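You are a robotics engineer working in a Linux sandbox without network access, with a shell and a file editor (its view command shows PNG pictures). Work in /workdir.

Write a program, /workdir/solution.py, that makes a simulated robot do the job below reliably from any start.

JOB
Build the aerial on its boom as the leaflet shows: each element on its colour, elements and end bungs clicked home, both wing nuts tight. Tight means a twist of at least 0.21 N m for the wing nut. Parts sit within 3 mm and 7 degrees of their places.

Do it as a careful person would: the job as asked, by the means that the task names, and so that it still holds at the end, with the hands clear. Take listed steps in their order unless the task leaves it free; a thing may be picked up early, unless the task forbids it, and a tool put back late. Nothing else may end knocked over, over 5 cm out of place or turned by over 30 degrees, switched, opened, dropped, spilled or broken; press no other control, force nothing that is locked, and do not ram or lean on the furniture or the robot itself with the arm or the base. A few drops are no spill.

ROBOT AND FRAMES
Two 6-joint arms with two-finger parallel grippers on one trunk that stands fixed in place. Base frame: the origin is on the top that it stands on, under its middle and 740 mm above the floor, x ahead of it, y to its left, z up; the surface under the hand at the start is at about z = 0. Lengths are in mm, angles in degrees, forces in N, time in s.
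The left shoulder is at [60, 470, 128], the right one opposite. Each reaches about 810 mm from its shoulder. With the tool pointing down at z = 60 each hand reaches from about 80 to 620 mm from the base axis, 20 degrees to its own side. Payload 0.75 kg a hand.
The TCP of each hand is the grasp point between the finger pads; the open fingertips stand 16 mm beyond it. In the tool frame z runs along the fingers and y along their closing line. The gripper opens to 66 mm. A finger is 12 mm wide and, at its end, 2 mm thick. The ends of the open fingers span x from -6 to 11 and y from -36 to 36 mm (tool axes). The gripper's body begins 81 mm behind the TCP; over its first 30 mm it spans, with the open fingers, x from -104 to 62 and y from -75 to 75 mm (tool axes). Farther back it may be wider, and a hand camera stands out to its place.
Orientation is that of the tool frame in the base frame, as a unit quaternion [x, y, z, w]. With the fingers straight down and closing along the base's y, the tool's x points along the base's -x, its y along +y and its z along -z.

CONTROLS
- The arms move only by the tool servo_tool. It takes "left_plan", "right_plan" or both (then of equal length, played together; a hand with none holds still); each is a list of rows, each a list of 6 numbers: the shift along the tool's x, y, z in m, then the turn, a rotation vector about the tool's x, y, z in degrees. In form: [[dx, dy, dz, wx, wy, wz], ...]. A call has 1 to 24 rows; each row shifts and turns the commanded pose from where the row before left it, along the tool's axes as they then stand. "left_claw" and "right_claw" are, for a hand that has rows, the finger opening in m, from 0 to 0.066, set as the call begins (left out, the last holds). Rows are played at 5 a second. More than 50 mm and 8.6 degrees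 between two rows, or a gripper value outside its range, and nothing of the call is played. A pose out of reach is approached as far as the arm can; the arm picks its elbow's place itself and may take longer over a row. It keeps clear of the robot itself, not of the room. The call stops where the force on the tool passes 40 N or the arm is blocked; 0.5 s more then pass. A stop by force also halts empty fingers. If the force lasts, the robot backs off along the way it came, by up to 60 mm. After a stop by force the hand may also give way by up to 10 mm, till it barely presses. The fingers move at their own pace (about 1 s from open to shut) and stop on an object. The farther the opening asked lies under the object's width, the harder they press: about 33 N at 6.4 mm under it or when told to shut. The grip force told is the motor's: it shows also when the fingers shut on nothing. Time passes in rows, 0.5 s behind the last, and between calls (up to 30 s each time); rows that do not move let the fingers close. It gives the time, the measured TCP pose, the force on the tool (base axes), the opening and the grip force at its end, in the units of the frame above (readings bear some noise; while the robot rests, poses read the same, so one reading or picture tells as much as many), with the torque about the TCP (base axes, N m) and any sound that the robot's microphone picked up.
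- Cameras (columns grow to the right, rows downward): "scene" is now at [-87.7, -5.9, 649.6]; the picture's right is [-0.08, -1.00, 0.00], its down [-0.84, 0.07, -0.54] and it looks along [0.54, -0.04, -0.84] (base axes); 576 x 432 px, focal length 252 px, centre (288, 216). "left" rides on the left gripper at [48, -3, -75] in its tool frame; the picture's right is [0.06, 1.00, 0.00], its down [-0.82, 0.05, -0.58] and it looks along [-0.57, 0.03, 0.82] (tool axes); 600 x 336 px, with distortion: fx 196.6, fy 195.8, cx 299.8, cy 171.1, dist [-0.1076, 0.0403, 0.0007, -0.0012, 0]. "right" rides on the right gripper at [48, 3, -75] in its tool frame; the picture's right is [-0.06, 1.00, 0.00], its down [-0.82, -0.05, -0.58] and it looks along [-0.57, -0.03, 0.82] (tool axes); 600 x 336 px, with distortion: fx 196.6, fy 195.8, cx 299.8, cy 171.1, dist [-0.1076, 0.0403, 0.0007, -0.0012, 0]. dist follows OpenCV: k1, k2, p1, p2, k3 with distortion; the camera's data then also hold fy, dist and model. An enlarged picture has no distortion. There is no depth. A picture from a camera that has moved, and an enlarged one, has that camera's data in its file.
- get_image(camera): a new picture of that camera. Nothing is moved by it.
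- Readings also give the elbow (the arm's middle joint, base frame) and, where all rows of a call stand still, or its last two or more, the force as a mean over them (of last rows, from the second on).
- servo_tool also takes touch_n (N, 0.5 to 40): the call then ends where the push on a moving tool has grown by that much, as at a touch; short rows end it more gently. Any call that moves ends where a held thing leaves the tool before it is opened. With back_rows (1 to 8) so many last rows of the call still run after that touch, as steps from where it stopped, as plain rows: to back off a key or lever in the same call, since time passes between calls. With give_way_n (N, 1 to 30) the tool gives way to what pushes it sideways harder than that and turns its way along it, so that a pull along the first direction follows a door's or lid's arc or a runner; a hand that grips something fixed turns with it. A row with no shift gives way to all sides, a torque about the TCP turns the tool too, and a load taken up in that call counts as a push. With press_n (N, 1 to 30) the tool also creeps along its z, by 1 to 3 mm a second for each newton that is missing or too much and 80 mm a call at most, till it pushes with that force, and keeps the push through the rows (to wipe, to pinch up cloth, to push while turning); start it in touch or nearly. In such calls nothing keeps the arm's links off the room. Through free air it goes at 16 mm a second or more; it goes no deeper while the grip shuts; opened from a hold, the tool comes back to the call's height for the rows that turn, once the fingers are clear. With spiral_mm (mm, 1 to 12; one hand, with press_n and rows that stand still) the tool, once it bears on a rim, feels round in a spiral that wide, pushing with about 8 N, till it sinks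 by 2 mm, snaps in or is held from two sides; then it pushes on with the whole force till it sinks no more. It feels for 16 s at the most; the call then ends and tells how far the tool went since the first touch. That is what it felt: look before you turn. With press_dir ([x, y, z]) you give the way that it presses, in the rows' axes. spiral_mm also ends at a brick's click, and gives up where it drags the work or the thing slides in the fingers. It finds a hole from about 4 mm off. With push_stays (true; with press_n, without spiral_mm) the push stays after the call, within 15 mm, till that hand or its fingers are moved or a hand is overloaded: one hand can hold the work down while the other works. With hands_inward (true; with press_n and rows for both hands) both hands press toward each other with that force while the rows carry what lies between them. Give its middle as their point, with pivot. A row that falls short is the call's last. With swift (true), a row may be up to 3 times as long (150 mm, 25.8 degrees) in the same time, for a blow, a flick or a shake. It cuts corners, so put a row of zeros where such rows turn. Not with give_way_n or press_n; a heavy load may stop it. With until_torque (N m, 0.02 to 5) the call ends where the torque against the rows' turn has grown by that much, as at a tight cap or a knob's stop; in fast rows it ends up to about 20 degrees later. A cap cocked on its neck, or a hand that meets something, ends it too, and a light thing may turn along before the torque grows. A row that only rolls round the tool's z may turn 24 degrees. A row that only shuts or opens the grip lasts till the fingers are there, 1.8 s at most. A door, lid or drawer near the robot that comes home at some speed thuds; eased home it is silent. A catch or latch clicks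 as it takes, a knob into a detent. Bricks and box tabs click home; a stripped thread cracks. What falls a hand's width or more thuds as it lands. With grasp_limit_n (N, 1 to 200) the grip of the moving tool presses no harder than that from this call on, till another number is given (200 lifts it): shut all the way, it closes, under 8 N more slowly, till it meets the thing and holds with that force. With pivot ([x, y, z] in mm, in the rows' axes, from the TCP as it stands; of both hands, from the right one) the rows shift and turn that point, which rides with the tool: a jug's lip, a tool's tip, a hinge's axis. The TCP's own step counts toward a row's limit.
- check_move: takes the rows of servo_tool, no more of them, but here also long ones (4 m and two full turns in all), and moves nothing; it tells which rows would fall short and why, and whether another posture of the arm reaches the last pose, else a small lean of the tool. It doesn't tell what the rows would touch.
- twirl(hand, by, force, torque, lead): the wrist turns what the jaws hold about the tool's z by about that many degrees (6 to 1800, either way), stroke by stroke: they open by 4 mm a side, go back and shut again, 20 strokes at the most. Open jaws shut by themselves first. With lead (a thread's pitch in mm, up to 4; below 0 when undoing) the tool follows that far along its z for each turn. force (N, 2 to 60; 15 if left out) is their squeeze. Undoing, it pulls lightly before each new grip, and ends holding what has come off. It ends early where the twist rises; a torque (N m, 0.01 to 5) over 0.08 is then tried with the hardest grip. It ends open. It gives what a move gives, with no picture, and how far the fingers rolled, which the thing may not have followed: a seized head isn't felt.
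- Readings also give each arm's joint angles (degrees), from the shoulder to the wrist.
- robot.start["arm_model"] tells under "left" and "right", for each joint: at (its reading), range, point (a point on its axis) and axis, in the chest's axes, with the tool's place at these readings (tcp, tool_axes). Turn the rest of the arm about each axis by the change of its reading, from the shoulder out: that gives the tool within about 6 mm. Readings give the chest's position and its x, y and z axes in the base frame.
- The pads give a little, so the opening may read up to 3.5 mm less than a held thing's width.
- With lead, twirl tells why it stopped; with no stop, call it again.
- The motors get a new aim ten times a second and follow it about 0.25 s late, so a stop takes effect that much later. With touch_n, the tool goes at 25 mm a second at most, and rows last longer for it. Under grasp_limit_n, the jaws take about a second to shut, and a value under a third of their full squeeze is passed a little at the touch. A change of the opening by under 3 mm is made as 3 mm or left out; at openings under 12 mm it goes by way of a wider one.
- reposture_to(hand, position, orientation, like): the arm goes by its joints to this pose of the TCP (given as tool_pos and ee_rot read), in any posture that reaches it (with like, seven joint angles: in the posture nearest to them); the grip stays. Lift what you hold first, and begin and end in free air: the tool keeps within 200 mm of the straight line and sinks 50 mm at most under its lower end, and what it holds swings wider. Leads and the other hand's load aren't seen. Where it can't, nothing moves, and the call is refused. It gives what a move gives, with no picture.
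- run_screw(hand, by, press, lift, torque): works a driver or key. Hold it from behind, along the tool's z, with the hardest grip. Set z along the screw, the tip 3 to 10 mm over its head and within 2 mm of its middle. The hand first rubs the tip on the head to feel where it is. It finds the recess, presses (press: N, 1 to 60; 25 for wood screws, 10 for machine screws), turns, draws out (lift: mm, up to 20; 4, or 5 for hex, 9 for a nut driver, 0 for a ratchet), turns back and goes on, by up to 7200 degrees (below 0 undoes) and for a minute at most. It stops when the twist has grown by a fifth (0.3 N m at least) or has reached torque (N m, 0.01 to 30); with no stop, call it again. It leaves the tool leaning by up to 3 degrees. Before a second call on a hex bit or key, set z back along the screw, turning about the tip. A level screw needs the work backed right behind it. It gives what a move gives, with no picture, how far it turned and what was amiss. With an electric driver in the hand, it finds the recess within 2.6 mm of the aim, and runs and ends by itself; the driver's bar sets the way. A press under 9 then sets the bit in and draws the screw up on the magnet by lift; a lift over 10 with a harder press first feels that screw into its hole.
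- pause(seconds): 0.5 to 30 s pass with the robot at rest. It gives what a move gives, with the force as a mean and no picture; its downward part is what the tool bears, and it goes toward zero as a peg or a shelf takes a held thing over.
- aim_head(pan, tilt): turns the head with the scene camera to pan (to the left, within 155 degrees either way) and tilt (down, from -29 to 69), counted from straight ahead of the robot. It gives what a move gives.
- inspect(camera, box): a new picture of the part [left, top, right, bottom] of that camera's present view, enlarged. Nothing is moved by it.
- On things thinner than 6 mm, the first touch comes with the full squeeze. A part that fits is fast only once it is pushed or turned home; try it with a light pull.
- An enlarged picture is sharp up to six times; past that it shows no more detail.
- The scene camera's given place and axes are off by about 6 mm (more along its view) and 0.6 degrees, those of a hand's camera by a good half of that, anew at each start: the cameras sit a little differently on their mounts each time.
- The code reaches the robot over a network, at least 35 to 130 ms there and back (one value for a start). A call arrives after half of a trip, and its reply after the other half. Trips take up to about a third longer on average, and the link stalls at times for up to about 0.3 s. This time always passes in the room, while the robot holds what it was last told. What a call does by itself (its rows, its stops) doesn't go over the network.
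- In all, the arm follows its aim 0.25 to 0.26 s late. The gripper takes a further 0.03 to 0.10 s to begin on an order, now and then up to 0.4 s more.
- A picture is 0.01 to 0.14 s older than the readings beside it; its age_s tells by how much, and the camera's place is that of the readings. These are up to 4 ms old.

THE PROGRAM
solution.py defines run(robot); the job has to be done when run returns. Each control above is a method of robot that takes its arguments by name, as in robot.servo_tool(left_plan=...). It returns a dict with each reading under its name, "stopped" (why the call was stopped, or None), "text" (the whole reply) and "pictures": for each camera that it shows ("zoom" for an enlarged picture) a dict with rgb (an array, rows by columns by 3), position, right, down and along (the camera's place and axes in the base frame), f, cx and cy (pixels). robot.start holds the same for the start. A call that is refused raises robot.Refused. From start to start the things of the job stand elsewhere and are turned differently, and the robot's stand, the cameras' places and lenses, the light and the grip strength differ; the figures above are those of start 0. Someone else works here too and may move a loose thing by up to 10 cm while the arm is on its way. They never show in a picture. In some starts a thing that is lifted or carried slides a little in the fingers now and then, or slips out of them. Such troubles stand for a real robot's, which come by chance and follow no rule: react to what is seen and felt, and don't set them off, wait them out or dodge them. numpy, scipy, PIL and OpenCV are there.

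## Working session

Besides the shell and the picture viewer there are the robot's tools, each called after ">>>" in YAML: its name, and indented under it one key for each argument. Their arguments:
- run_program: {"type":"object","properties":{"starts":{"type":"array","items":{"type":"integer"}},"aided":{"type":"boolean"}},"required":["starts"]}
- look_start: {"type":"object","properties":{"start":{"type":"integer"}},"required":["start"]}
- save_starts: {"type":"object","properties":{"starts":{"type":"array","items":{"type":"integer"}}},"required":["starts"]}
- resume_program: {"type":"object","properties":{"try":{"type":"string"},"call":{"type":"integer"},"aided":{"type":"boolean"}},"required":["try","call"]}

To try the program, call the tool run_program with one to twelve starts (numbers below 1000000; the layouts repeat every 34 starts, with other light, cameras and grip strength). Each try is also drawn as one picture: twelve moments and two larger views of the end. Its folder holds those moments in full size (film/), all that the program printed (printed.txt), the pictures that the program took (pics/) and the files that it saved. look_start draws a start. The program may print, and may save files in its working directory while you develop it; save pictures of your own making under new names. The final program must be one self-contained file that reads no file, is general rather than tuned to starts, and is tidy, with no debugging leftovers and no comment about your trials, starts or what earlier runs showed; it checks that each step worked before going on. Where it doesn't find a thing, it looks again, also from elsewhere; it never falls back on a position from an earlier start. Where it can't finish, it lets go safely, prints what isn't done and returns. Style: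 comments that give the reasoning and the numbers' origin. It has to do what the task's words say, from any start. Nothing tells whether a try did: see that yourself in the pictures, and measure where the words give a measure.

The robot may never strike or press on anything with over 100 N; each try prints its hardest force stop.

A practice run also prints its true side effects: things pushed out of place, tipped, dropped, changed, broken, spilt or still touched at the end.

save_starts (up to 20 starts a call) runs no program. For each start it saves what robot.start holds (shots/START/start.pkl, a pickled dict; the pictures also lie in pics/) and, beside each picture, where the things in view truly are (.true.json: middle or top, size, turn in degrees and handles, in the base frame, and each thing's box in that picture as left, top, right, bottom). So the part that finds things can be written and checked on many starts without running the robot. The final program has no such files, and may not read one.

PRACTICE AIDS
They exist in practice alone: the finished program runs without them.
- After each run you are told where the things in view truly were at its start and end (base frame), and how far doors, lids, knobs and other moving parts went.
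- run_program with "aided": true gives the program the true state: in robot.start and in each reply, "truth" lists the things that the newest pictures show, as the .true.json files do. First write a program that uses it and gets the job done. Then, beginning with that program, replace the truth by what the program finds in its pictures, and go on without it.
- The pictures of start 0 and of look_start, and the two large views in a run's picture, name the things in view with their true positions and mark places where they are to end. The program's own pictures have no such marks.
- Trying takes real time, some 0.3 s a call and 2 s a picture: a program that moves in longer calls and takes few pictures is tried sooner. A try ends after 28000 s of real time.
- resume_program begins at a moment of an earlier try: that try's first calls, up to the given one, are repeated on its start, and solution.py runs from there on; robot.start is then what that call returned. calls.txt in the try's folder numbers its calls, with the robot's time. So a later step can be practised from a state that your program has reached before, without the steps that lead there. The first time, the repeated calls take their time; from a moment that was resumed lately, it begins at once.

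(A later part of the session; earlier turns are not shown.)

View /tmp/a.png

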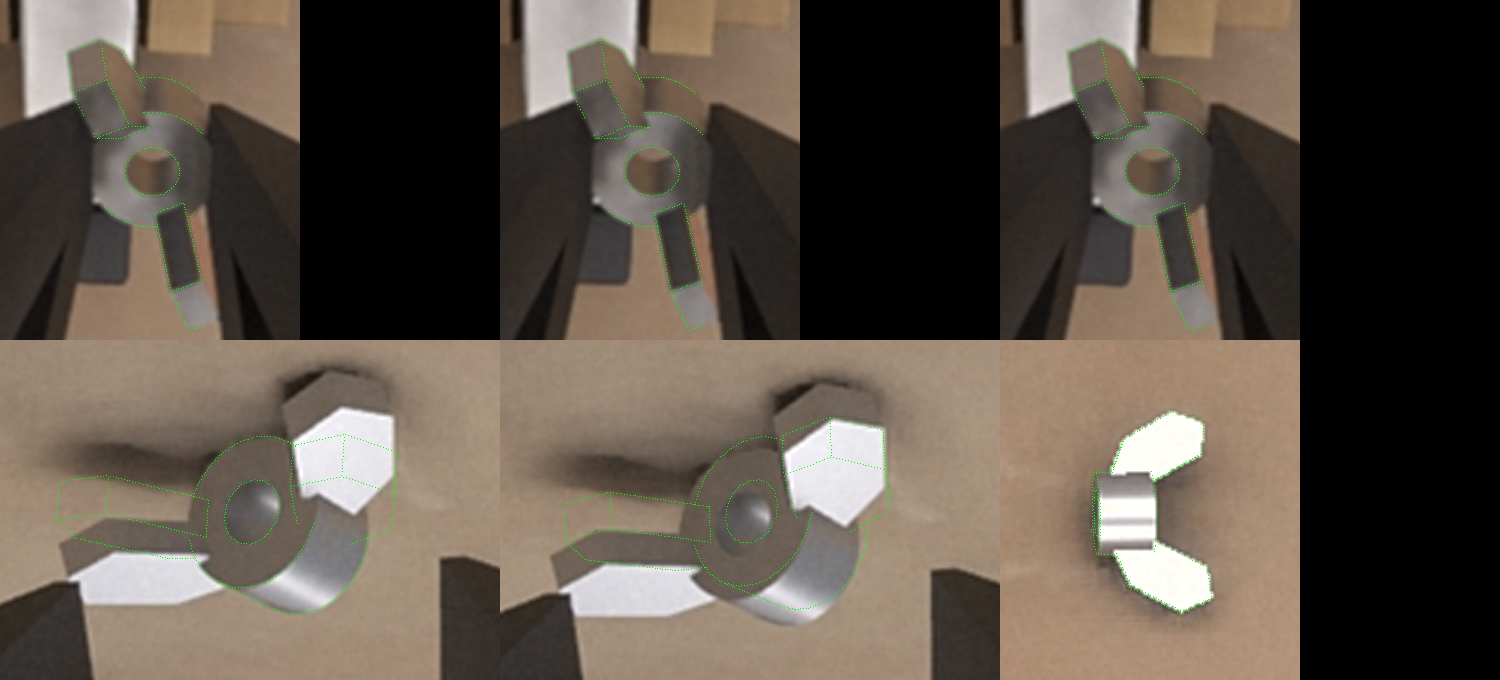

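```bash
cd /workdir; wc -l src/*.py; cat src/00_head.py src/10_frames.py src/20_shape.py src/30_parts.py
```

```text
     9 src/00_head.py
    54 src/10_frames.py
   119 src/20_shape.py
   252 src/30_parts.py
   245 src/40_view.py
   252 src/50_arm.py
   212 src/60_plan.py
   205 src/65_survey.py
   280 src/70_bench.py
   254 src/80_fit.py
   122 src/85_nuts.py
   264 src/90_job.py
  2268 total
import collections
import functools
import itertools

import cv2
import numpy as np
from scipy.spatial import ConvexHull, cKDTree
from scipy.spatial.transform import Rotation


# ---------------------------------------------------------------------------------------------
# Frames: 4 x 4 matrices, in mm and degrees
# ---------------------------------------------------------------------------------------------

def shift(x=0.0, y=0.0, z=0.0):
    frame = np.eye(4)
    frame[:3, 3] = x, y, z
    return frame


def turn(x=0.0, y=0.0, z=0.0):
    """The frame turned by the rotation vector (x, y, z)."""
    frame = np.eye(4)
    frame[:3, :3] = cv2.Rodrigues(np.radians([x, y, z], dtype=float))[0]
    return frame


def inv(frame):
    back = np.eye(4)
    back[:3, :3] = frame[:3, :3].T
    back[:3, 3] = -frame[:3, :3].T @ frame[:3, 3]
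    return back


def carry(frame, points):
    return np.asarray(points, float) @ frame[:3, :3].T + frame[:3, 3]


def gap(frame, goal):
    """Shift and rotation vector, in base axes, that take one frame to another."""
    rotation = Rotation.from_matrix(goal[:3, :3] @ frame[:3, :3].T)
    return np.r_[goal[:3, 3] - frame[:3, 3], rotation.as_rotvec(degrees=True)]


def nudge(frame, step):
    """The frame moved by a gap: turned about its own origin, then shifted."""
    moved = turn(*step[3:]) @ frame
    moved[:3, 3] = frame[:3, 3] + step[:3]
    return moved


def apart(frame, goal):
    """Distance and angle between two frames."""
    step = gap(frame, goal)
    return np.linalg.norm(step[:3]), np.linalg.norm(step[3:])


def raised(frame, height):
    return shift(z=height) @ frame


DOWN = turn(y=180)                  # fingers straight down, closing along the base's y


# ---------------------------------------------------------------------------------------------
# Shapes: unions of convex solids, for drawing edges and for finding collisions
# ---------------------------------------------------------------------------------------------

def box(xs, ys, zs, rounding=0.0):
    """Corners of a box, each side given as (from, to) or as a width about zero."""
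    spans = [np.sort(s) if np.ndim(s) else np.array([-s / 2, s / 2]) for s in (xs, ys, zs)]
    corners = np.array(list(itertools.product(*spans)), float)
    if not rounding:
        return corners
    fan = np.array([d for d in itertools.product(range(3), repeat=3) if max(d) == 2], float)
    fan = fan[(fan == 0).any(1)]
    fan = np.unique(fan / np.linalg.norm(fan, axis=1)[:, None], axis=0)
    out = np.sign(corners - corners.mean(0))
    return np.vstack([c + rounding * s * (fan - 1) for c, s in zip(corners, out)])


def ring(centre, axis, radius, count=16):
    axis = np.asarray(axis, float) / np.linalg.norm(axis)
    u = np.cross(axis, np.eye(3)[np.argmin(abs(axis))])
    u /= np.linalg.norm(u)
    angle = np.linspace(0, 2 * np.pi, count, endpoint=False)[:, None]
    return np.asarray(centre) + radius * (np.cos(angle) * u + np.sin(angle) * np.cross(axis, u))


def rod(start, end, radius, count=16):
    axis = np.subtract(end, start)
    return np.vstack([ring(start, axis, radius, count), ring(end, axis, radius, count)])


def plate(outline, axis, span):
    """An outline in the two other axes, drawn out along `axis`."""
    return np.vstack([np.insert(np.array(outline, float), axis, s, axis=1) for s in span])


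class Shape:
    """Solids are (corner points, paint); marks are closed outlines drawn on a face."""

    def __init__(self, solids, marks=()):
        self.solids = [np.asarray(points, float) for points, _ in solids]
        self.paints, self.marks = [paint for _, paint in solids], marks
        ends, normals, planes, glossy, first = [], [], [], [], 0
        for points, paint in zip(self.solids, self.paints):
            hull = ConvexHull(points)
            planes.append(np.unique(hull.equations.round(5), axis=0))
            for face, (corners, others) in enumerate(zip(hull.simplices, hull.neighbors)):
                for k, other in enumerate(others):
                    pair = hull.equations[[face, other], :3]
                    if face < other and pair[0] @ pair[1] < 0.9999:
                        ends.append(first + np.delete(corners, k))
                        normals.append(pair)
                        glossy.append(paint == "rod")
            first += len(points)
        self.solid_edges = len(ends)
        for outline, normal in marks:
            count = len(outline)
            ends += [first + np.array([k, (k + 1) % count]) for k in range(count)]
            normals += [[normal, normal]] * count
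            first += count
        self.corners = np.vstack(self.solids + [outline for outline, _ in marks])
        self.ends, self.normals = np.array(ends), np.array(normals, float)
        # Facets that meet at under 32 degrees stand for a curved face and show no edge.
        self.sharp = (self.normals[:, 0] * self.normals[:, 1]).sum(1) < 0.85
        self.sharp[self.solid_edges:] = True
        self.glossy = np.r_[glossy, np.zeros(len(ends) - len(glossy), bool)]
        self.planes = np.vstack(planes)
        self.starts = np.cumsum([0] + [len(p) for p in planes[:-1]])
        self.low, self.high = self.corners.min(0), self.corners.max(0)
        self.middle = (self.low + self.high) / 2
        self.radius = np.linalg.norm(self.high - self.middle)

    def hides(self, points, eye, margin=-0.15):
        """Which points (own frame) lie behind the shape, grown by `margin`, seen from `eye`."""
        here = points @ self.planes[:, :3].T + self.planes[:, 3] - margin
        there = self.planes[:, :3] @ eye + self.planes[:, 3] - margin
        with np.errstate(divide="ignore", invalid="ignore"):
            crossing = here / (here - there)
        enter = np.where(here > 0, np.where(there > 0, 2.0, crossing), 0.0)
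        leave = np.where((here <= 0) & (there > 0), crossing, 1.0)
        return (np.maximum.reduceat(enter, self.starts, 1)
                < np.minimum.reduceat(leave, self.starts, 1)).any(1)

    def distance(self, points):
        """A lower bound of each point's distance from the shape; below zero inside."""
        above = points @ self.planes[:, :3].T + self.planes[:, 3]
        return np.maximum.reduceat(above, self.starts, 1).min(1)

    def cloud(self, spacing):
        """Points over the whole surface, about `spacing` apart."""
        points = []
        for solid in self.solids:
            for a, b, c in solid[ConvexHull(solid).simplices]:
                count = int(np.linalg.norm([b - a, c - b, a - c], axis=1).max() / spacing) + 2
                u, v = np.array(np.triu_indices(count + 1))[..., None] / count
                points.append(a + v * (b - a) + u * (c - b))
        points = np.vstack(points)
        return points[np.unique((points / spacing).round(), axis=0, return_index=True)[1]]

    def edge_points(self, eye, spacing):
        """Points along the outlines and creases that face `eye`: (edge number, share of it)."""
        a, b = self.corners[self.ends].transpose(1, 0, 2)
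        facing = np.einsum("ijk,ik->ij", self.normals, eye - a) > 0
        shown = np.flatnonzero((facing[:, 0] != facing[:, 1]) | (facing[:, 0] & self.sharp))
        sight = (a[shown] + b[shown]) / 2 - eye
        length = np.linalg.norm(np.cross(b[shown] - a[shown], sight), axis=1)
        reach = np.r_[0, np.cumsum(length / np.linalg.norm(sight, axis=1))]
        along = np.arange(spacing / 2, reach[-1], spacing)
        k = np.searchsorted(reach, along) - 1
        return shown[k], (along - reach[k]) / (reach[k + 1] - reach[k])


def joined(pieces):
    """One shape out of several, each given with its pose."""
    return Shape([(carry(pose, solid), paint) for shape, pose in pieces
                  for solid, paint in zip(shape.solids, shape.paints)],
                 [(carry(pose, outline), pose[:3, :3] @ normal) for shape, pose in pieces
                  for outline, normal in shape.marks])



# ---------------------------------------------------------------------------------------------
# The parts, measured from close pictures. Each has its origin under its hole (or its middle),
# z up and x along the boom, as it sits when the aerial is built.
# ---------------------------------------------------------------------------------------------

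SIDES = (1, -1)
UP = (0, 0, 1)
ELEMENT_LENGTHS = {"red": 176, "yellow": 164, "green": 152, "blue": 140, "white": 128}

# The boom's origin is on the table under its middle; x points to the white band.
BOOM_END, BOOM_TOP, BOOM_AXIS = 240.0, 45.0, 37.5
BANDS = {colour: -1.0 + 47.25 * k for k, colour in enumerate(ELEMENT_LENGTHS)}
LONG_STUD, SHORT_STUD = (-69.4, 83.0), (-183.2, 60.0)         # x, and the height of the tip


def element_shape(colour):
    half = ELEMENT_LENGTHS[colour] / 2
    solids = [(box(18, 22, (13.5, 24), 1.0), colour), (box(18, 22, (9, 13.5), 0.3), colour),
              (rod((0, 8 - half, 18.6), (0, half - 8, 18.6), 3), "rod")]
    for s in SIDES:
        leg = [(s * 11, 0), (s * 11, 9), (s * 8, 9), (s * 8, 2), (s * 9.5, 0)]
        solids += [(plate(leg, 0, (-9, 9)), colour),
                   (rod((0, s * (half - 8), 18.6), (0, s * half, 18.6), 3.2), colour)]
    return Shape(solids, [(ring((0, 0, 9), UP, 3.1), (0, 0, -1))])


def nut_shape():
    wing = np.array([(6, 2.45), (12, 5), (16.5, 13.1), (14.5, 18.1), (9.4, 17.6), (4.8, 9)])
    solids = [(rod((0, 0, 0), (0, 0, 9.1), 6.8, 24), "steel")]
    solids += [(plate(wing * (s, 1), 1, (-1.7, 1.7)), "steel") for s in SIDES]
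    return Shape(solids, [(ring((0, 0, 0), UP, 3.9), (0, 0, -1)), (ring((0, 0, 9.1), UP, 2.9), UP)])


def bung_shape():
    """Unlike the others, this has its origin under its head, with the spigot along z."""
    spigot = np.vstack([box(9.7, 9.7, (14, 22.2)), box(7.8, 7.8, (24.1, 24.2))[1::2]])
    return Shape([(box(17, 17, (0, 14), 1.5), "black"), (spigot, "black")])


def drilled_shape(width, height, paint):
    return Shape([(box(width, width, (0, height)), paint)], [(ring((0, 0, height), UP, 3.3), UP)])


def dipole_shape():
    solids = [(box(44, 44, (9, 13), 0.3), "black")]
    bend = np.radians(np.linspace(0, 180, 7))
    for s in SIDES:
        rib = [(s * 14, 13), (s * 16.6, 13), (s * 16.6, 18.1), (s * 14.8, 18.1)]
        solids += [(plate(rib, axis, (-12.1, 12.1)), "black") for axis in (0, 1)]
        solids += [(box(44, (s * 8.1, s * 11.1), (0, 9)), "black"),
                   (rod((s * 14.1, -97.5, 10), (s * 14.1, 97.5, 10), 3), "rod")]
        arc = np.c_[14.1 * np.cos(bend), s * (97.5 + 14.1 * np.sin(bend)), np.full(7, 10.0)]
        solids += [(rod(a, b, 3, 12), "rod") for a, b in zip(arc, arc[1:])]
    return Shape(solids, [(ring((0, 0, 13), UP, 3.4), UP)])


def reflector_shape():
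    solids = [(box((-18, 50), 22, (9, 13.5)), "black"),
              (box((36.5, 46.5), 22, (13.5, 84), 1.0), "black")]
    solids += [(box((-18, 50), (s * 8, s * 11), (0, 9)), "black") for s in SIDES]
    for z in (22, 50, 78):
        solids.append((rod((41.5, -118, z), (41.5, 118, z), 3), "rod"))
        solids += [(rod((41.5, s * 118, z), (41.5, s * 125, z), 3.2), "black") for s in SIDES]
    return Shape(solids, [(ring((0, 0, 13.5), UP, 3.3), UP)])


def boom_shape():
    solids = [(box(2 * BOOM_END, 15, (30, BOOM_TOP), 0.4), "steel")]
    solids += [(rod((x, 0, BOOM_TOP), (x, 0, tip), 2.3), "steel")
               for x, tip in (LONG_STUD, SHORT_STUD)]
    for colour, x in BANDS.items():
        peg = np.vstack([rod((x, 0, BOOM_TOP), (x, 0, 47), 2.1), ring((x, 0, 49), UP, 1.3)])
        solids += [(box((x - 11.7, x + 11.7), 15.2, (29.9, 45.1)), colour), (peg, "steel")]
    mouth = 5.4 * np.array([(-1, -1), (1, -1), (1, 1), (-1, 1)]) + (0, BOOM_AXIS)
    return Shape(solids, [(plate(mouth, 0, (s * BOOM_END,)), (s, 0, 0)) for s in SIDES])


def cradle_shape():
    solids = [(box(450, 23.5, (0, 9.5), 1.0), "wood")]
    for s in SIDES:
        solids.append((box((s * 208, s * 224), 60, (0, 30), 1.0), "wood"))
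        solids += [(box((s * 208, s * 224), (k * 9, k * 18), (30, 42)), "wood") for k in SIDES]
    return Shape(solids)


def finger_solids(opening):
    """In the tool's frame: wedges whose tips, 10 mm wide, stand 16.5 mm beyond the TCP."""
    def section(side, z, xs, ys):
        return [(x, side * (opening / 2 + y), z) for x in xs for y in ys]
    return [(section(s, 16.5, (-2.6, 7.3), (0.1, 2)) + section(s, -53.4, (-27, 21), (6.9, 33.8)),
             "black") for s in SIDES]


@functools.cache
def hand_shape(opening):
    """The whole gripper, for keeping clear. All but the fingers has 4 mm added, as a small error
    of tilt counts for more back there."""
    root = [(-34, -58), (-27, -42), (29, -42), (36, -58), (26, -81), (-26, -81)]
    housing = [(-36, -108), (-83, -84), (-104, -94), (-110, -122), (-72, -146), (-36, -139)]
    camera = [(34, -80), (55, -68), (69, -84), (55, -103), (34, -98)]
    body = [plate(root, 1, (s * (opening / 2 + 3), s * (opening / 2 + 36))) for s in SIDES]
    body += [box((-40, 37), 158, (-132, -77)), plate(housing, 1, (-28, 28)),
             plate(camera, 1, (-20, 20)), box((-44, 58), 90, (-240, -128))]
    return Shape(finger_solids(opening) + [(points, "black") for points in body])


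def leaflet_shape():
    """A folded card that stands on the table, its front toward -x."""
    return Shape([(plate([(-96, 0), (96, 0), (0, 265)], 1, (-210, 210)), "white")])


# A hold is the tool's pose in the part's frame, and the width that the fingers close on.
# `use` is "mount" for the hold that fits the part, "move" for one that turns it over or hands
# it on, "free" for one that only gets it out of a tight place, and "drag" for one that does so
# along the table, being unsafe for lifting.
Hold = collections.namedtuple("Hold", "tool width use")
FINGERTIPS = (2.3, 0, 16.5)         # the middle between their ends, in the tool's frame
X, Y, Z = np.eye(3)


def holds(tips, closing, approach, width, use="move", leans=()):
    """Both ways round of a hold whose fingertips end at `tips`. Leant about the closing line,
    it also reaches parts that lie far out or under something."""
    approach = approach / np.linalg.norm(approach)
    for across, lean in itertools.product((closing, -closing), (0, *leans)):
        tool = shift(*tips)
        tool[:3, :3] = np.column_stack([np.cross(across, approach), across, approach])
        tool = tool @ turn(*lean * Y * (across @ closing)) @ inv(shift(*FINGERTIPS))
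        yield Hold(tool, width, "free" if lean and use != "drag" else use)


class Kind:
    """What parts of one sort share. `folds` is how many turns about z look alike, and `rests`
    are the turns that put each stable face down."""

    def __init__(self, shape, folds=1, rests=((0, 0, 0),), hold_lists=(), spacing=3.0, roll=0.0):
        self.shape, self.cloud, self.roll = shape, shape.cloud(spacing), roll
        main = Shape([(shape.solids[0], "")])
        self.core = main.middle + 0.7 * (main.cloud(4.0) - main.middle)
        self.alike = [turn(z=360 * k / folds) for k in range(folds)]
        self.holds = list(itertools.chain(*hold_lists))
        self.rests = []
        for rest in (turn(*angles) @ shift(*-shape.middle) for angles in rests):
            self.rests.append(raised(rest, -carry(rest, shape.corners)[:, 2].min()))

    def nearest(self, pose, like):
        """Of the poses that look the same as this one, the nearest to `like`."""
        return min((pose @ way for way in self.alike), key=lambda other: apart(other, like)[1])

    def resting_spread(self, pose):
        """How far a part on the table may be from a rough pose; a round one can `roll` too."""
        axis = np.r_[0, 0, 0, pose[:3, 2]]
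        return np.diag(np.square([6, 6, 2, 1.5, 1.5, 6])) + self.roll ** 2 * np.outer(axis, axis)


# A part is turned over by a slanted hold: taken with the hand leaning 45 degrees one way, it is
# put down with the hand leaning 45 degrees the other. Fingertips end 2 mm or more off the table.
LEANS = (18, -18, 32, -32)


def element_kind(colour):
    hold_lists = [holds((0, 0, 12), X, -Z, 18, "mount", LEANS),
                  holds((2.5, 0, 2), Y, -X - Z, 22), holds((-5, 0, 5.5), Y, -X, 22, leans=LEANS),
                  holds((-2, 0, 8), Y, Z - X, 22)]
    for along in (34, -34, 52, -52):
        hold_lists += [holds((-6, along, 18.6), Z, -X, 6, "free", (20, -20)),
                       holds((0, along, 11), X, -Z, 6, "free")]
    return Kind(element_shape(colour), 2, [(0, 0, 0), (0, -90, 0), (180, 0, 0)], hold_lists)


def nut_kind():
    """Pinched from tip to tip a wing nut rocks and shoots out. So it is mounted by its boss, and
    turned over by one wing, whose edges are parallel, 8.2 mm apart and 29 degrees off its axis."""
    hold_lists = [holds((0, 0, 2.5), Y, -Z, 13.6, "mount", LEANS)]
    up = turn(x=119.5)[2, :3]           # when it has tipped over on to the ends of its wings
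    for side in SIDES:
        across, _, along = turn(y=29 * side)[:3, :3].T
        middle, level = 3.95 * side * across, across - (across @ up) * up
        hold_lists += [holds(middle + 14.5 * along - 1.5 * Y, across, -Y - 1.15 * along, 8.2),
                       holds(middle + 16.5 * along - 3.5 * Y, across, -Y, 8.2, leans=LEANS),
                       holds(middle + 14.5 * along - 3 * up, level / np.linalg.norm(level), -up,
                             8.2, "free", (18, -18))]
    hold_lists.append(holds((0, -3.5, 10.5), X, -Y, 33, "drag", (20, -20, 35, -35, 48, -48)))
    return Kind(nut_shape(), 2, [(0, 0, 0), (90, 0, 0), (119.5, 0, 0)], hold_lists, roll=12)


def bung_kind():
    return Kind(bung_shape(), 4, [(0, 0, 0), (90, 0, 0)],
                [holds((0, -5, 7), X, -Y, 17, "mount", LEANS), holds((0, -2, 5.5), X, -Y - Z, 17),
                 holds((0, 0, 3.5), X, -Z, 17, leans=LEANS)])


def drilled_kind(width, height, paint):
    """These lie on a side only after a fall."""
    return Kind(drilled_shape(width, height, paint), 4, [(0, 0, 0), (90, 0, 0)],
                [holds((0, 0, 6), X, -Z, width, "mount", LEANS),
                 holds((0, 0, height / 3), X, -Y - Z, width),
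                 holds((0, 0, height / 2), X, -Y, width, leans=LEANS)])


def dipole_kind():
    return Kind(dipole_shape(), 2, hold_lists=[holds((0, 0, 4), Y, -Z, 44, "mount", (18, -18)),
                                               holds((0, 0, 5), X, -Z, 44, "free", LEANS)])


def reflector_kind():
    return Kind(reflector_shape(), hold_lists=[holds((41.5, 0, 62), X, -Z, 10, "mount", LEANS)])


# Where a part belongs: the poses in the boom's frame that will do, the height of the tip of the
# peg or stud that it goes over, and the height in the part at which the hole for that begins.
Home = collections.namedtuple("Home", "seats tip roof", defaults=(None, None))


class Thing:
    def __init__(self, name, kind, home=None):
        self.name, self.kind, self.shape, self.home = name, kind, kind.shape, home
        self.pose = None                # in the base frame; None while it is not found
        self.seat = None                # its pose in the boom's frame, once it is mounted
        self.mirages = []               # places where it seemed to be, but a hand didn't see it

    @property
    def middle(self):
        return carry(self.pose, self.shape.middle)


def all_things():
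    """The parts in the leaflet's order, then what stays where it is."""
    def part(name, kind, seat, *peg):
        return Thing(name, kind, Home([seat @ way for way in kind.alike], *peg))

    def on_stud(name, kind, stud, z, roof):
        return part(name, kind, shift(stud[0], 0, z), stud[1], roof)

    bung, nut = bung_kind(), nut_kind()
    things = [part(name, bung, shift(side * (BOOM_END + 14), 0, BOOM_AXIS) @ turn(y=-90 * side))
              for name, side in zip(("first bung", "second bung"), SIDES)]
    things += [part(colour + " element", element_kind(colour), shift(x, 0, 36), 49, 9)
               for colour, x in BANDS.items()]
    things += [on_stud("dipole", dipole_kind(), LONG_STUD, 36, 9),
               on_stud("block", drilled_kind(26, 16.7, "brass"), LONG_STUD, 49, 0),
               on_stud("cover", drilled_kind(41, 21.8, "orange"), LONG_STUD, 49, 19),
               on_stud("reflector", reflector_kind(), SHORT_STUD, 36, 9)]
    # A nut slides 6.5 mm down its stud before the thread takes; its wings may stand any way.
    things += [Thing(name, nut, Home([shift(x, 0, tip - 6.5) @ turn(z=yaw)
                                      for yaw in range(0, 360, 45)], tip, 0))
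               for name, (x, tip) in (("first nut", LONG_STUD), ("second nut", SHORT_STUD))]
    things += [Thing("boom", Kind(boom_shape())), Thing("cradle", Kind(cradle_shape())),
               Thing("leaflet", Kind(leaflet_shape(), spacing=8.0))]
    return {thing.name: thing for thing in things}
```

```bash
cd /workdir; cat src/40_view.py
```

```text
# ---------------------------------------------------------------------------------------------
# Seeing: a shape's pose is found by laying its edges on the edges in a picture
# ---------------------------------------------------------------------------------------------

class View:
    """An enlarged picture (these have no distortion) with its camera."""

    def __init__(self, picture, blockers=()):
        self.rgb = np.asarray(picture["rgb"])
        self.size = np.array(self.rgb.shape[1::-1])
        self.focal = np.array([picture["f"], picture.get("fy", picture["f"])])
        self.centre = np.array([picture["cx"], picture["cy"]]) - 0.5    # in array indices
        axes = np.column_stack([picture[k] for k in ("right", "down", "along")])
        self.frame = shift(*picture["position"])
        self.frame[:3, :3] = Rotation.from_matrix(axes).as_matrix()
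        self.blockers = list(blockers)          # (shape, pose, margin) of what may be in the way
        self.slopes, self.masks = {}, None      # worked out when first needed

    @property
    def eye(self):
        return self.frame[:3, 3]

    def project(self, points):
        local = (np.asarray(points, float) - self.eye) @ self.frame[:3, :3]
        return self.centre + self.focal * local[..., :2] / np.maximum(local[..., 2:], 1e-3)

    def rays(self, pixels):
        flat = (np.asarray(pixels, float) - self.centre) / self.focal
        return np.concatenate([flat, np.ones_like(flat[..., :1])], -1) @ self.frame[:3, :3].T

    def on_plane(self, pixels, height):
        rays = self.rays(pixels)
        return self.eye + rays * (height - self.eye[2]) / np.minimum(rays[..., 2:], -1e-3)

    def scale(self, point):
        """Pixels to the mm at a point."""
        return self.focal[0] / max((point - self.eye) @ self.frame[:3, 2], 10.0)

    def shows(self, points, border=3):
        pixels = self.project(points)
        seen = ((pixels > border) & (pixels < self.size - 1 - border)).all(1)
        for shape, pose, margin in self.blockers:
            back = inv(pose)
            seen[seen] = ~shape.hides(carry(back, points[seen]), carry(back, self.eye), margin)
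        return seen

    def slope(self, blur):
        """Gradients along the columns and rows: three of colour, and one of brownness.

        Those of colour are taken over the local brightness, so edges on black parts count too."""
        if blur not in self.slopes:
            image = cv2.GaussianBlur(self.rgb.astype(np.float32), (0, 0), blur)
            grey = cv2.transform(image, np.full((1, 3), 1 / 3))
            level = cv2.GaussianBlur(grey, (0, 0), 3 * blur) + 25
            # Shadows change the grey level alone, so the two colour differences weigh more.
            mixed = cv2.transform(image, np.array([[.33, .33, .33], [1.2, -1.2, 0], [.7, .7, -1.4]]))
            layers = cv2.merge([mixed, (image[..., 0] - image[..., 2]) / (grey + 25)])
            gain = cv2.merge([1 / level] * 3 + [np.ones_like(level)])
            self.slopes[blur] = [cv2.Sobel(layers, cv2.CV_32F, *d, scale=blur / 8) * gain
                                 for d in ((1, 0), (0, 1))]
        return self.slopes[blur]


def framing(lens, camera, points, widest=1.0):
    """The box for the closest picture that takes in these points, five times enlarged at most."""
    local = carry(inv(camera), points)
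    flat = local[:, :2] / np.maximum(local[:, 2:], 20)
    squares = np.minimum((flat ** 2).sum(1, keepdims=True), 2.0)
    k1, k2 = lens.get("dist", (0, 0))[:2]
    flat = flat * (1 + k1 * squares + k2 * squares ** 2)
    size = np.array(lens["rgb"].shape[1::-1])
    pixels = np.clip(flat * lens["f"] + (lens["cx"], lens["cy"]), 0, size)
    half = size / 2 * np.clip((np.ptp(pixels, axis=0) / size).max(), 1 / 5, widest)
    centre = np.clip((pixels.min(0) + pixels.max(0)) / 2, half, size - half)
    return [int(round(edge)) for edge in np.r_[centre - half, centre + half]]


class Outline:
    """The points of a shape's edges that a view should show, with their normals in the picture."""

    def __init__(self, view, shape, pose, spacing=4.0, limit=600):
        eye = carry(inv(pose), view.eye)
        distance = max(np.linalg.norm(np.clip(eye, shape.low, shape.high) - eye), 40.0)
        edge, share = shape.edge_points(eye, spacing * distance / view.focal[0])
        a, b = shape.corners[shape.ends[edge]].transpose(1, 0, 2)
        points = a + share[:, None] * (b - a)
        keep = np.flatnonzero(view.shows(carry(pose, points)))
        stride = len(keep) // (2 * limit) + 1
        keep = keep[::stride]
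        keep = keep[~shape.hides(points[keep], eye)]
        self.view, self.edge, self.share, self.points = view, edge[keep], share[keep], points[keep]
        self.shape, self.pose, self.glossy = shape, pose, shape.glossy[self.edge]
        self.pixels = view.project(carry(pose, self.points))
        run = (b - a)[keep] / np.linalg.norm((b - a)[keep], axis=1)[:, None]
        tangent = view.project(carry(pose, self.points + 0.1 * run)) - self.pixels
        self.normals = tangent[:, ::-1] * [1, -1] / (np.linalg.norm(tangent, axis=1)[:, None] + 1e-9)
        # Edges that fall together in the picture, as those of a face seen edge on, count as one.
        crowd = cKDTree(self.pixels).query_ball_point(self.pixels, spacing / 2, return_length=True)
        self.counts, self.stride = 1 / crowd, stride

    def __len__(self):
        return len(self.points)

    def sureness(self):
        """How surely each point shows. A crease may lie between two faces that are lit alike,
        and from close by a rod mirrors the table out to its outline."""
        view, back = self.view, inv(self.pose)
        beside = np.vstack([self.pixels + 2 * side * self.normals for side in SIDES])
        covered = self.shape.hides(carry(back, view.eye + 2000 * view.rays(beside)),
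                                   carry(back, view.eye), 0.0)
        scale = view.scale(carry(self.pose, self.points.mean(0)))
        return (self.stride * self.counts * np.where(covered.reshape(2, -1).all(0), 0.4, 1.0)
                * np.where(self.glossy, min(1.0, scale ** -1.5), 1.0))

    def contrast(self, pixels, blur):
        """How strong an edge runs the way of each point's own, at a row of pixels for each point.

        Also how far to trust it: a rod's highlights look like edges, but its true outline is
        told from them by the change from brown to grey."""
        u, v = (np.ascontiguousarray(pixels[..., k], np.float32) for k in (0, 1))
        du, dv = (cv2.remap(g, u, v, cv2.INTER_LINEAR) for g in self.view.slope(blur))
        nu, nv = (self.normals[:, k, None, None].astype(np.float32) for k in (0, 1))
        across, along = du * nu + dv * nv, du * nv - dv * nu
        across, along, brown = (np.sqrt(np.einsum("ijk,ijk->ij", g, g))
                                for g in (across[..., :3], along[..., :3], across[..., 3:]))
        trust = np.where(self.glossy[:, None], 0.15 + 0.85 * edge_weight(1.5 * brown), 1.0)
        return np.maximum(across - 1.5 * along, 0), trust

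    def edges_near(self, reach, blur):
        """For each point the four strongest edges on its normal: their offsets and weights."""
        steps = np.arange(-reach - 1, reach + 2)
        line = self.pixels[:, None] + steps[:, None] * self.normals[:, None]
        profile, trust = self.contrast(line, blur)
        left, middle, right = profile[:, :-2], profile[:, 1:-1], profile[:, 2:]
        peaks = np.where((middle >= left) & (middle > right), middle, 0)
        offsets = steps[1:-1] + 0.5 * (left - right) / np.minimum(left - 2 * middle + right, -1e-6)
        weights = edge_weight(peaks) * trust[:, 1:-1]
        strongest = np.argsort(-weights, 1)[:, :4]
        return (np.take_along_axis(offsets, strongest, 1).clip(-reach, reach),
                np.take_along_axis(weights, strongest, 1))


def edge_weight(contrast):
    """0 for the grain of a picture (under 0.01), near 1 for any real border (over 0.06)."""
    return contrast ** 2 / (contrast ** 2 + 0.03 ** 2)


# `support` is the share of the shape's visible edges that the pictures bear out. `evidence` is
# their length beyond what chance gives, so it doesn't favour a pose that hides the shape. `weight`
# is what the pictures alone tell of the pose of its middle, as an inverse covariance.
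Fit = collections.namedtuple("Fit", "pose support evidence weight")
CHANCE = 0.3


def best(fits):
    return max(fits, key=lambda fit: fit.evidence)


def beats(fit, other, margin):
    return fit.evidence > other.evidence + margin * abs(other.evidence)


def refine(views, shape, pose, prior, spread, reaches=(10, 5, 3)):
    """Least squares on the edges, held to `prior` by `spread`: six deviations or a covariance."""
    pivot = shift(*shape.middle)
    stiffness = np.linalg.inv(spread if np.ndim(spread) == 2 else np.diag(np.square(spread)))
    for reach in reaches:
        lines = [o for o in (Outline(v, shape, pose) for v in views) if len(o)]
        if sum(map(len, lines)) < 12:
            return Fit(pose, 0.0, -99.0, np.zeros((6, 6)))
        found = [o.edges_near(reach, 1.0 if reach < 8 else 1.5) for o in lines]
        for width in np.geomspace(reach / 2, max(reach / 5, 0.7), 5):
            middle = pose @ pivot
            normal, pull = stiffness.copy(), stiffness @ gap(middle, prior @ pivot)
            votes = []
            for o, (offsets, weights) in zip(lines, found):
                points = carry(pose, o.points)
                moved = ((o.view.project(points) - o.pixels) * o.normals).sum(1)
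                misses = offsets - moved[:, None]
                fits = weights * np.exp(-0.5 * (misses / width) ** 2)
                pick = np.arange(len(o)), fits.argmax(1)
                local = (points - o.view.eye) @ o.view.frame[:3, :3]
                sideways = o.normals * o.view.focal / local[:, 2:]
                inward = -(sideways * local[:, :2]).sum(1) / local[:, 2]
                by_shift = np.column_stack([sideways, inward]) @ o.view.frame[:3, :3].T
                rates = np.hstack([by_shift, np.radians(np.cross(points - middle[:3, 3], by_shift))])
                # Neighbouring points err together: about ten of them count as one measurement.
                weighed = rates.T * fits[pick] * o.counts / (10 * width ** 2)
                normal += weighed @ rates
                pull += weighed @ misses[pick]
                votes.append((weights * np.exp(-0.5 * (misses / 1.2) ** 2)).max(1))
            pose = nudge(middle, np.linalg.solve(normal, pull)) @ inv(pivot)
    votes, sureness = np.concatenate(votes), np.concatenate([o.sureness() for o in lines])
    return Fit(pose, np.average(votes, weights=sureness), (votes - CHANCE) @ sureness,
               normal - stiffness)


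def slide(view, shape, pose, reach, count=1):
    """Moves a pose across the view to where its edges fit best, by up to `reach` mm (one number,
    or one for the columns and one for the rows).

    Gives up to `count` such places as (score, pose): parallel edges make for near ties."""
    outline = Outline(view, shape, pose, limit=150)
    if len(outline) < 8:
        return [(0.0, pose)]
    scale = view.scale(carry(pose, shape.middle))
    stride = max(2.0, np.max(reach) * scale / 22)
    lines = [np.arange(-n, n + 1) * stride for n in np.ceil(np.ones(2) * reach * scale / stride)]
    steps = np.stack(np.meshgrid(*lines), -1).reshape(-1, 2)
    blur = 1.5 if stride < 3 else 2.5 if stride < 6 else 4.0
    contrast, trust = outline.contrast(outline.pixels[:, None] + steps, blur)
    score = np.average(edge_weight(contrast / 2) * trust, 0, outline.counts).astype(np.float32)
    highest_near = cv2.dilate(score.reshape(len(lines[1]), -1), np.ones((7, 7))).ravel()
    peaks = np.flatnonzero(score >= highest_near)
    return [(score[k], shift(*view.frame[:3, :2] @ steps[k] / scale) @ pose)
            for k in peaks[np.argsort(-score[peaks])][:count]]


def locate(views, shape, guesses, reach, spread, keep=4, restarts=3):
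    """The best fit from any of the guessed poses, each up to `reach` mm off.

    `spread` gives the deviations that are left after sliding, or is a function of the pose."""
    view, middle = views[0], shift(*shape.middle)
    close = view.scale(carry(guesses[0], shape.middle)) > 3

    def best_of(poses, reaches):
        return best(refine(views, shape, pose, pose, spread(pose) if callable(spread) else spread,
                           reaches) for pose in poses)

    slid = [found for guess in guesses for found in slide(view, shape, guess, reach, 3)]
    fit = best_of([pose for _, pose in sorted(slid, key=lambda found: -found[0])[:keep]],
                  (16, 8, 4, 3) if close else (7, 5, 3, 2))
    # An edge may have caught on its neighbour; the true pose then lies a few mm to one side.
    for _ in range(restarts):
        level = min(guesses, key=lambda guess: apart(guess, fit.pose)[1]).copy() @ middle
        level[:3, 3] = carry(fit.pose, shape.middle)
        steps = ring((0, 0, 0), view.frame[:3, 2], 3.0, 6)
        other = best_of([shift(*step) @ fit.pose for step in steps] + [level @ inv(middle)],
                        (8, 4, 3) if close else (5, 3, 2))
        if not beats(other, fit, 0.03):
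            break
        fit = other
    return fit
```

```bash
cd /workdir; cat src/50_arm.py
```

```text
# ---------------------------------------------------------------------------------------------
# An arm: its kinematics, its camera, and moves that allow for the friction in its joints
# ---------------------------------------------------------------------------------------------

# Links from robot.start["arm_model"]; the upper arm is cranked by 59.55 mm at the elbow.
UPPER_ARM, FOREARM, WRIST_TO_TCP = np.array([59.55, 0, 300]), 300.0, 199.7
# Its joint ranges, less a few degrees for corrections. The elbow stays 10 degrees from straight
# and the wrist's pitch 15 degrees from its singularity.
JOINT_LOW = np.array([-170, -99, 21, -170, 15, -171])
JOINT_HIGH = np.array([170, 66, 170, 170, 121, 171])
# A joint trails its aim by about this much before it moves, in degrees. It is set a little under
# what was measured: too little only costs another step, too much would make the joint hunt.
DEAD_BAND = np.array([0.1, 0.7, 0.25, 0.1, 0.13, 0.12])
# N m for each degree that a joint is held back from its aim, from pressing on the table.
STIFFNESS = np.radians([150, 270, 320, 40, 120, 10])
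STILL = [0.0] * 6


def forward(joints):
    """The tool's pose in the shoulder's frame."""
    return (turn(z=joints[0]) @ turn(y=joints[1]) @ shift(*UPPER_ARM) @ turn(y=joints[2])
            @ shift(z=FOREARM) @ turn(z=joints[3]) @ turn(y=joints[4]) @ turn(z=joints[5])
            @ shift(z=WRIST_TO_TCP))


def backward(poses):
    """Joint angles, elbow up, for one such pose or an array of them; NaN out of reach."""
    x, y, z = np.moveaxis(poses[..., :3, 3] - WRIST_TO_TCP * poses[..., :3, 2], -1, 0)
    upper, crank = np.linalg.norm(UPPER_ARM), np.arctan2(UPPER_ARM[0], UPPER_ARM[2])
    cosine = (x * x + y * y + z * z - upper ** 2 - FOREARM ** 2) / (2 * upper * FOREARM)
    bend = np.arccos(np.where(abs(cosine) < 1, cosine, np.nan))
    swing = np.arctan2(y, x)
    lean = (np.arctan2(np.hypot(x, y), z)
            - np.arctan2(FOREARM * np.sin(bend), upper + FOREARM * np.cos(bend)))
    # The tool's axes as the forearm sees them give the wrist's three angles.
    ahead, left, up = np.moveaxis(poses[..., :3, :3], -2, 0)
    c, s, cp, sp = (f(a)[..., None] for a in (swing, lean + bend) for f in (np.cos, np.sin))
    ahead, left = c * ahead + s * left, c * left - s * ahead
    ahead, up = cp * ahead - sp * up, sp * ahead + cp * up
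    return np.degrees(np.stack([swing, lean - crank, bend + crank,
                                np.arctan2(left[..., 2], ahead[..., 2]),
                                np.arccos(np.clip(up[..., 2], -1, 1)),
                                np.arctan2(up[..., 1], -up[..., 0])], -1))


def leeway(joints):
    """Degrees left to the nearest joint limit; negative for a pose that can't be taken."""
    return np.nan_to_num(np.minimum(joints - JOINT_LOW, JOINT_HIGH - joints).min(-1), nan=-99.0)


def row_between(start, end):
    step = gap(np.eye(4), inv(start) @ end)
    return [float(v) for v in np.r_[step[:3] / 1000, step[3:]]]


class Trouble(Exception):
    """A step did not go as planned."""


class Arm:
    """`pose` is where the tool truly is: the readings, corrected by 18 calibrated `errors`
    (the joints' zeros, the shoulder's frame and the tool's frame)."""

    def __init__(self, robot, side):
        self.robot, self.side = robot, side
        self.sign = 1 if side == "left" else -1
        self.shoulder = shift(60, 470 * self.sign, 128.1)
        self.errors = np.zeros(18)
        self.held = None                            # the part in the fingers
        self.grip = None                            # its pose in the tool's frame
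        self.width = 0.0                            # and the opening at which it was taken
        self.aim = None                             # the joints' aims, while the arm pushes
        self.clicked = False                        # set when something is heard to snap home
        # The camera's place is reported for its nominal mount. Unlike the tool's position it
        # carries no bias, which is how that bias is found.
        self.bias = np.zeros(3)
        self.note(robot.start)
        self.lens = robot.start["pictures"][side]
        camera = View(self.lens).frame
        self.nominal = inv(self.read) @ camera
        self.nominal[:3, 3] = 48.0, -2.9 * self.sign, -74.7
        self.bias = (self.read @ self.nominal - camera)[:3, 3]
        self.mount = self.nominal
        self.note(robot.start)

    def note(self, reply):
        self.reply = reply
        self.read = shift(*reply[self.side + "_tool_pos"] - self.bias)
        self.read[:3, :3] = Rotation.from_quat(reply[self.side + "_ee_rot"]).as_matrix()
        self.joints = backward(inv(self.shoulder) @ self.read)
        self.opening = reply[self.side + "_gripper_width"]
        self.force = np.array(reply.get(self.side + "_mean force", reply[self.side + "_wrist_force"]))
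        self.clicked |= any(word in (reply.get("heard") or "") for word in ("snap", "click"))
        return reply

    def pose_at(self, joints, errors=None):
        errors = self.errors if errors is None else errors
        return (nudge(self.shoulder, errors[6:12]) @ forward(joints + errors[:6])
                @ nudge(np.eye(4), errors[12:]))

    def joints_for(self, poses):
        return backward(inv(nudge(self.shoulder, self.errors[6:12])) @ poses
                        @ inv(nudge(np.eye(4), self.errors[12:]))) - self.errors[:6]

    @property
    def pose(self):
        return self.pose_at(self.joints)

    @property
    def empty(self):
        """Whether the fingers have shut past the width at which they took a part."""
        return self.opening < max(1.5, self.width - 8)

    def play(self, rows, opening=None, **options):
        """Plays any number of rows; gives why it was stopped, or None."""
        if opening is not None:
            options[self.side + "_claw"] = float(np.clip(opening, 0, 66)) / 1000
        for k in range(0, len(rows), 24):
            options[self.side + "_plan"] = rows[k:k + 24]
            if self.note(self.robot.servo_tool(**options))["stopped"]:
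                return self.reply["stopped"]
        return None

    def follow(self, path, **options):
        """Runs through joint angles, each aim set ahead of its joint by the dead band.

        The last row takes that lead away again, or the arm would creep on while it rests."""
        joints, lead, aims = self.joints, np.zeros(6), [self.joints]
        for onward in path:
            lead = np.clip(lead + (onward - joints) / 0.15, -1, 1)
            joints = onward
            aims.append(joints + lead * DEAD_BAND)
        poses = [forward(aim) for aim in aims + [aims[-1], aims[-1], joints]]
        return self.play([row_between(a, b) for a, b in zip(poses, poses[1:])], **options)

    def line(self, start, goal, stride=24.0):
        """Joint angles along a straight line. With the leads a row stays under the 50 mm and
        8.6 degrees that are allowed."""
        step, (distance, angle) = gap(start, goal), apart(start, goal)
        count = int(max(distance / stride, angle / 5)) + 1
        return [self.joints_for(nudge(start, step * (k + 1) / count)) for k in range(count)]

    @staticmethod
    def sweep(start, goal):
        """Joint angles that change evenly, which keeps the wrist within its range."""
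        fine = [forward(joints) for joints in np.linspace(start, goal, 13)]
        steps = np.array([apart(a, b) for a, b in zip(fine, fine[1:])])
        return list(np.linspace(start, goal, int(12 * (steps / (26, 5.5)).max()) + 2)[1:])

    def run_path(self, path, **options):
        if leeway(np.array(path)).min() < -4:
            raise Trouble("out of reach")
        stopped = self.follow(path, **options)
        if stopped:
            raise Trouble(stopped)

    def move(self, goal, stride=24.0, **options):
        self.run_path(self.line(self.pose, goal, stride), **options)

    def settle(self, goal, across=0.6, height=1.2, strict=True):
        """Each correction scatters by about 0.7 mm, so it is repeated till one lands close.

        Against something solid the corrections would only add up to a push. Friction alone
        shows as up to 8 N."""
        for attempt in range(10):
            miss, slack = gap(self.pose, goal), 1 + attempt / 10
            if np.linalg.norm(self.force) > 13:
                self.relieve()
                if strict and np.linalg.norm(miss[:3]) > 4:
                    raise Trouble("something is in the way of the %s hand" % self.side)
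                return
            if (np.hypot(*miss[:2]) < across * slack and abs(miss[2]) < height * slack
                    and np.linalg.norm(miss[3:]) < across * slack + 0.2):
                return
            self.move(goal, 8.0)

    def aim_for(self, goal, force, torque=(0, 0, 0)):
        """The joints' aims that push toward `goal` with a force at the fingertips: each lies as
        far ahead as its joint gives under its share. An aim that is merely moved on along the
        push would slew the soft arm sideways by half of that way."""
        joints = self.joints_for(goal)
        tips = self.pose_at(joints) @ shift(*FINGERTIPS)
        rates = np.array([gap(tips, self.pose_at(joints + 0.01 * step) @ shift(*FINGERTIPS))
                          for step in np.eye(6)]) / 0.01
        give = (np.degrees(rates[:, :3] / 1000) @ force + rates[:, 3:] @ torque) / STIFFNESS
        return joints + give + np.clip(give, -DEAD_BAND, DEAD_BAND)

    def push(self, goal, force):
        return strain({self: self.aim_for(goal, force)})

    def relieve(self):
        """Takes the load off a blocked arm: each aim goes back by what its joint has given."""
        for _ in range(3):
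            if np.linalg.norm(self.force) > 8:
                self.aim = self.aim_for(self.pose, -0.8 * self.force)
                strain({self: self.joints})
                self.aim = None

    def open_to(self, opening, **options):
        self.play([STILL] * 7, opening, **options)      # the fingers need up to 1.4 s

    def picture(self, box):
        """An enlarged picture, with its camera put where it truly is."""
        view = View(self.robot.inspect(camera=self.side, box=box)["pictures"]["zoom"])
        view.joints = backward(inv(self.shoulder) @ view.frame @ inv(self.nominal))
        view.tool = self.pose_at(view.joints)
        view.frame = view.tool @ self.mount
        return view

    def picture_of(self, points):
        return self.picture(framing(self.lens, self.pose @ self.mount, points, 3 / 4))

    def calibrate_mount(self):
        """The fingers show where the camera sits: it may be 8 mm off, mostly along its view."""
        steps = []
        for opening in (40, 66):
            self.open_to(opening)
            view, fingers = self.picture([150, 84, 450, 252]), Shape(finger_solids(self.opening))
            view.frame = self.nominal
            guesses = [slide(view, fingers, shift(*depth * view.frame[:3, 2]), 8)[0][1]
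                       for depth in (-5, 0, 5)]
            fit = best(refine([view], fingers, guess, np.eye(4), (4, 4, 4, .3, .3, .3), (16, 8, 4, 3))
                       for guess in guesses)
            steps.append(gap(np.eye(4), fit.pose))
        self.mount = inv(nudge(np.eye(4), np.mean(steps, 0))) @ self.nominal


def strain(aims):
    """Moves the aims of one or both arms, in step, while they push. Gives the reply."""
    spans = {arm: (arm.joints if arm.aim is None else arm.aim, aim) for arm, aim in aims.items()}
    count = 1 + int(max(max(np.array(apart(forward(start), forward(aim))) / (4, 2))
                        for start, aim in spans.values()))
    plans = {}
    for arm, span in spans.items():
        poses = [forward(joints) for joints in np.linspace(*span, min(count, 21) + 1)]
        plans[arm.side + "_plan"] = [row_between(*pair) for pair in zip(poses, poses[1:])] + [STILL] * 3
    reply = next(iter(aims)).robot.servo_tool(**plans)
    for arm, aim in aims.items():
        arm.note(reply)
        arm.aim = None if reply["stopped"] else aim     # a stop puts the aim where the arm is
    return reply


def ease(*arms):
    """Ends a push. An arm springs back a little as it is relieved, so its aim follows twice."""
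    for _ in range(2):
        if any(arm.aim is not None for arm in arms):
            strain({arm: arm.joints for arm in arms})
    for arm in arms:
        arm.aim = None
```

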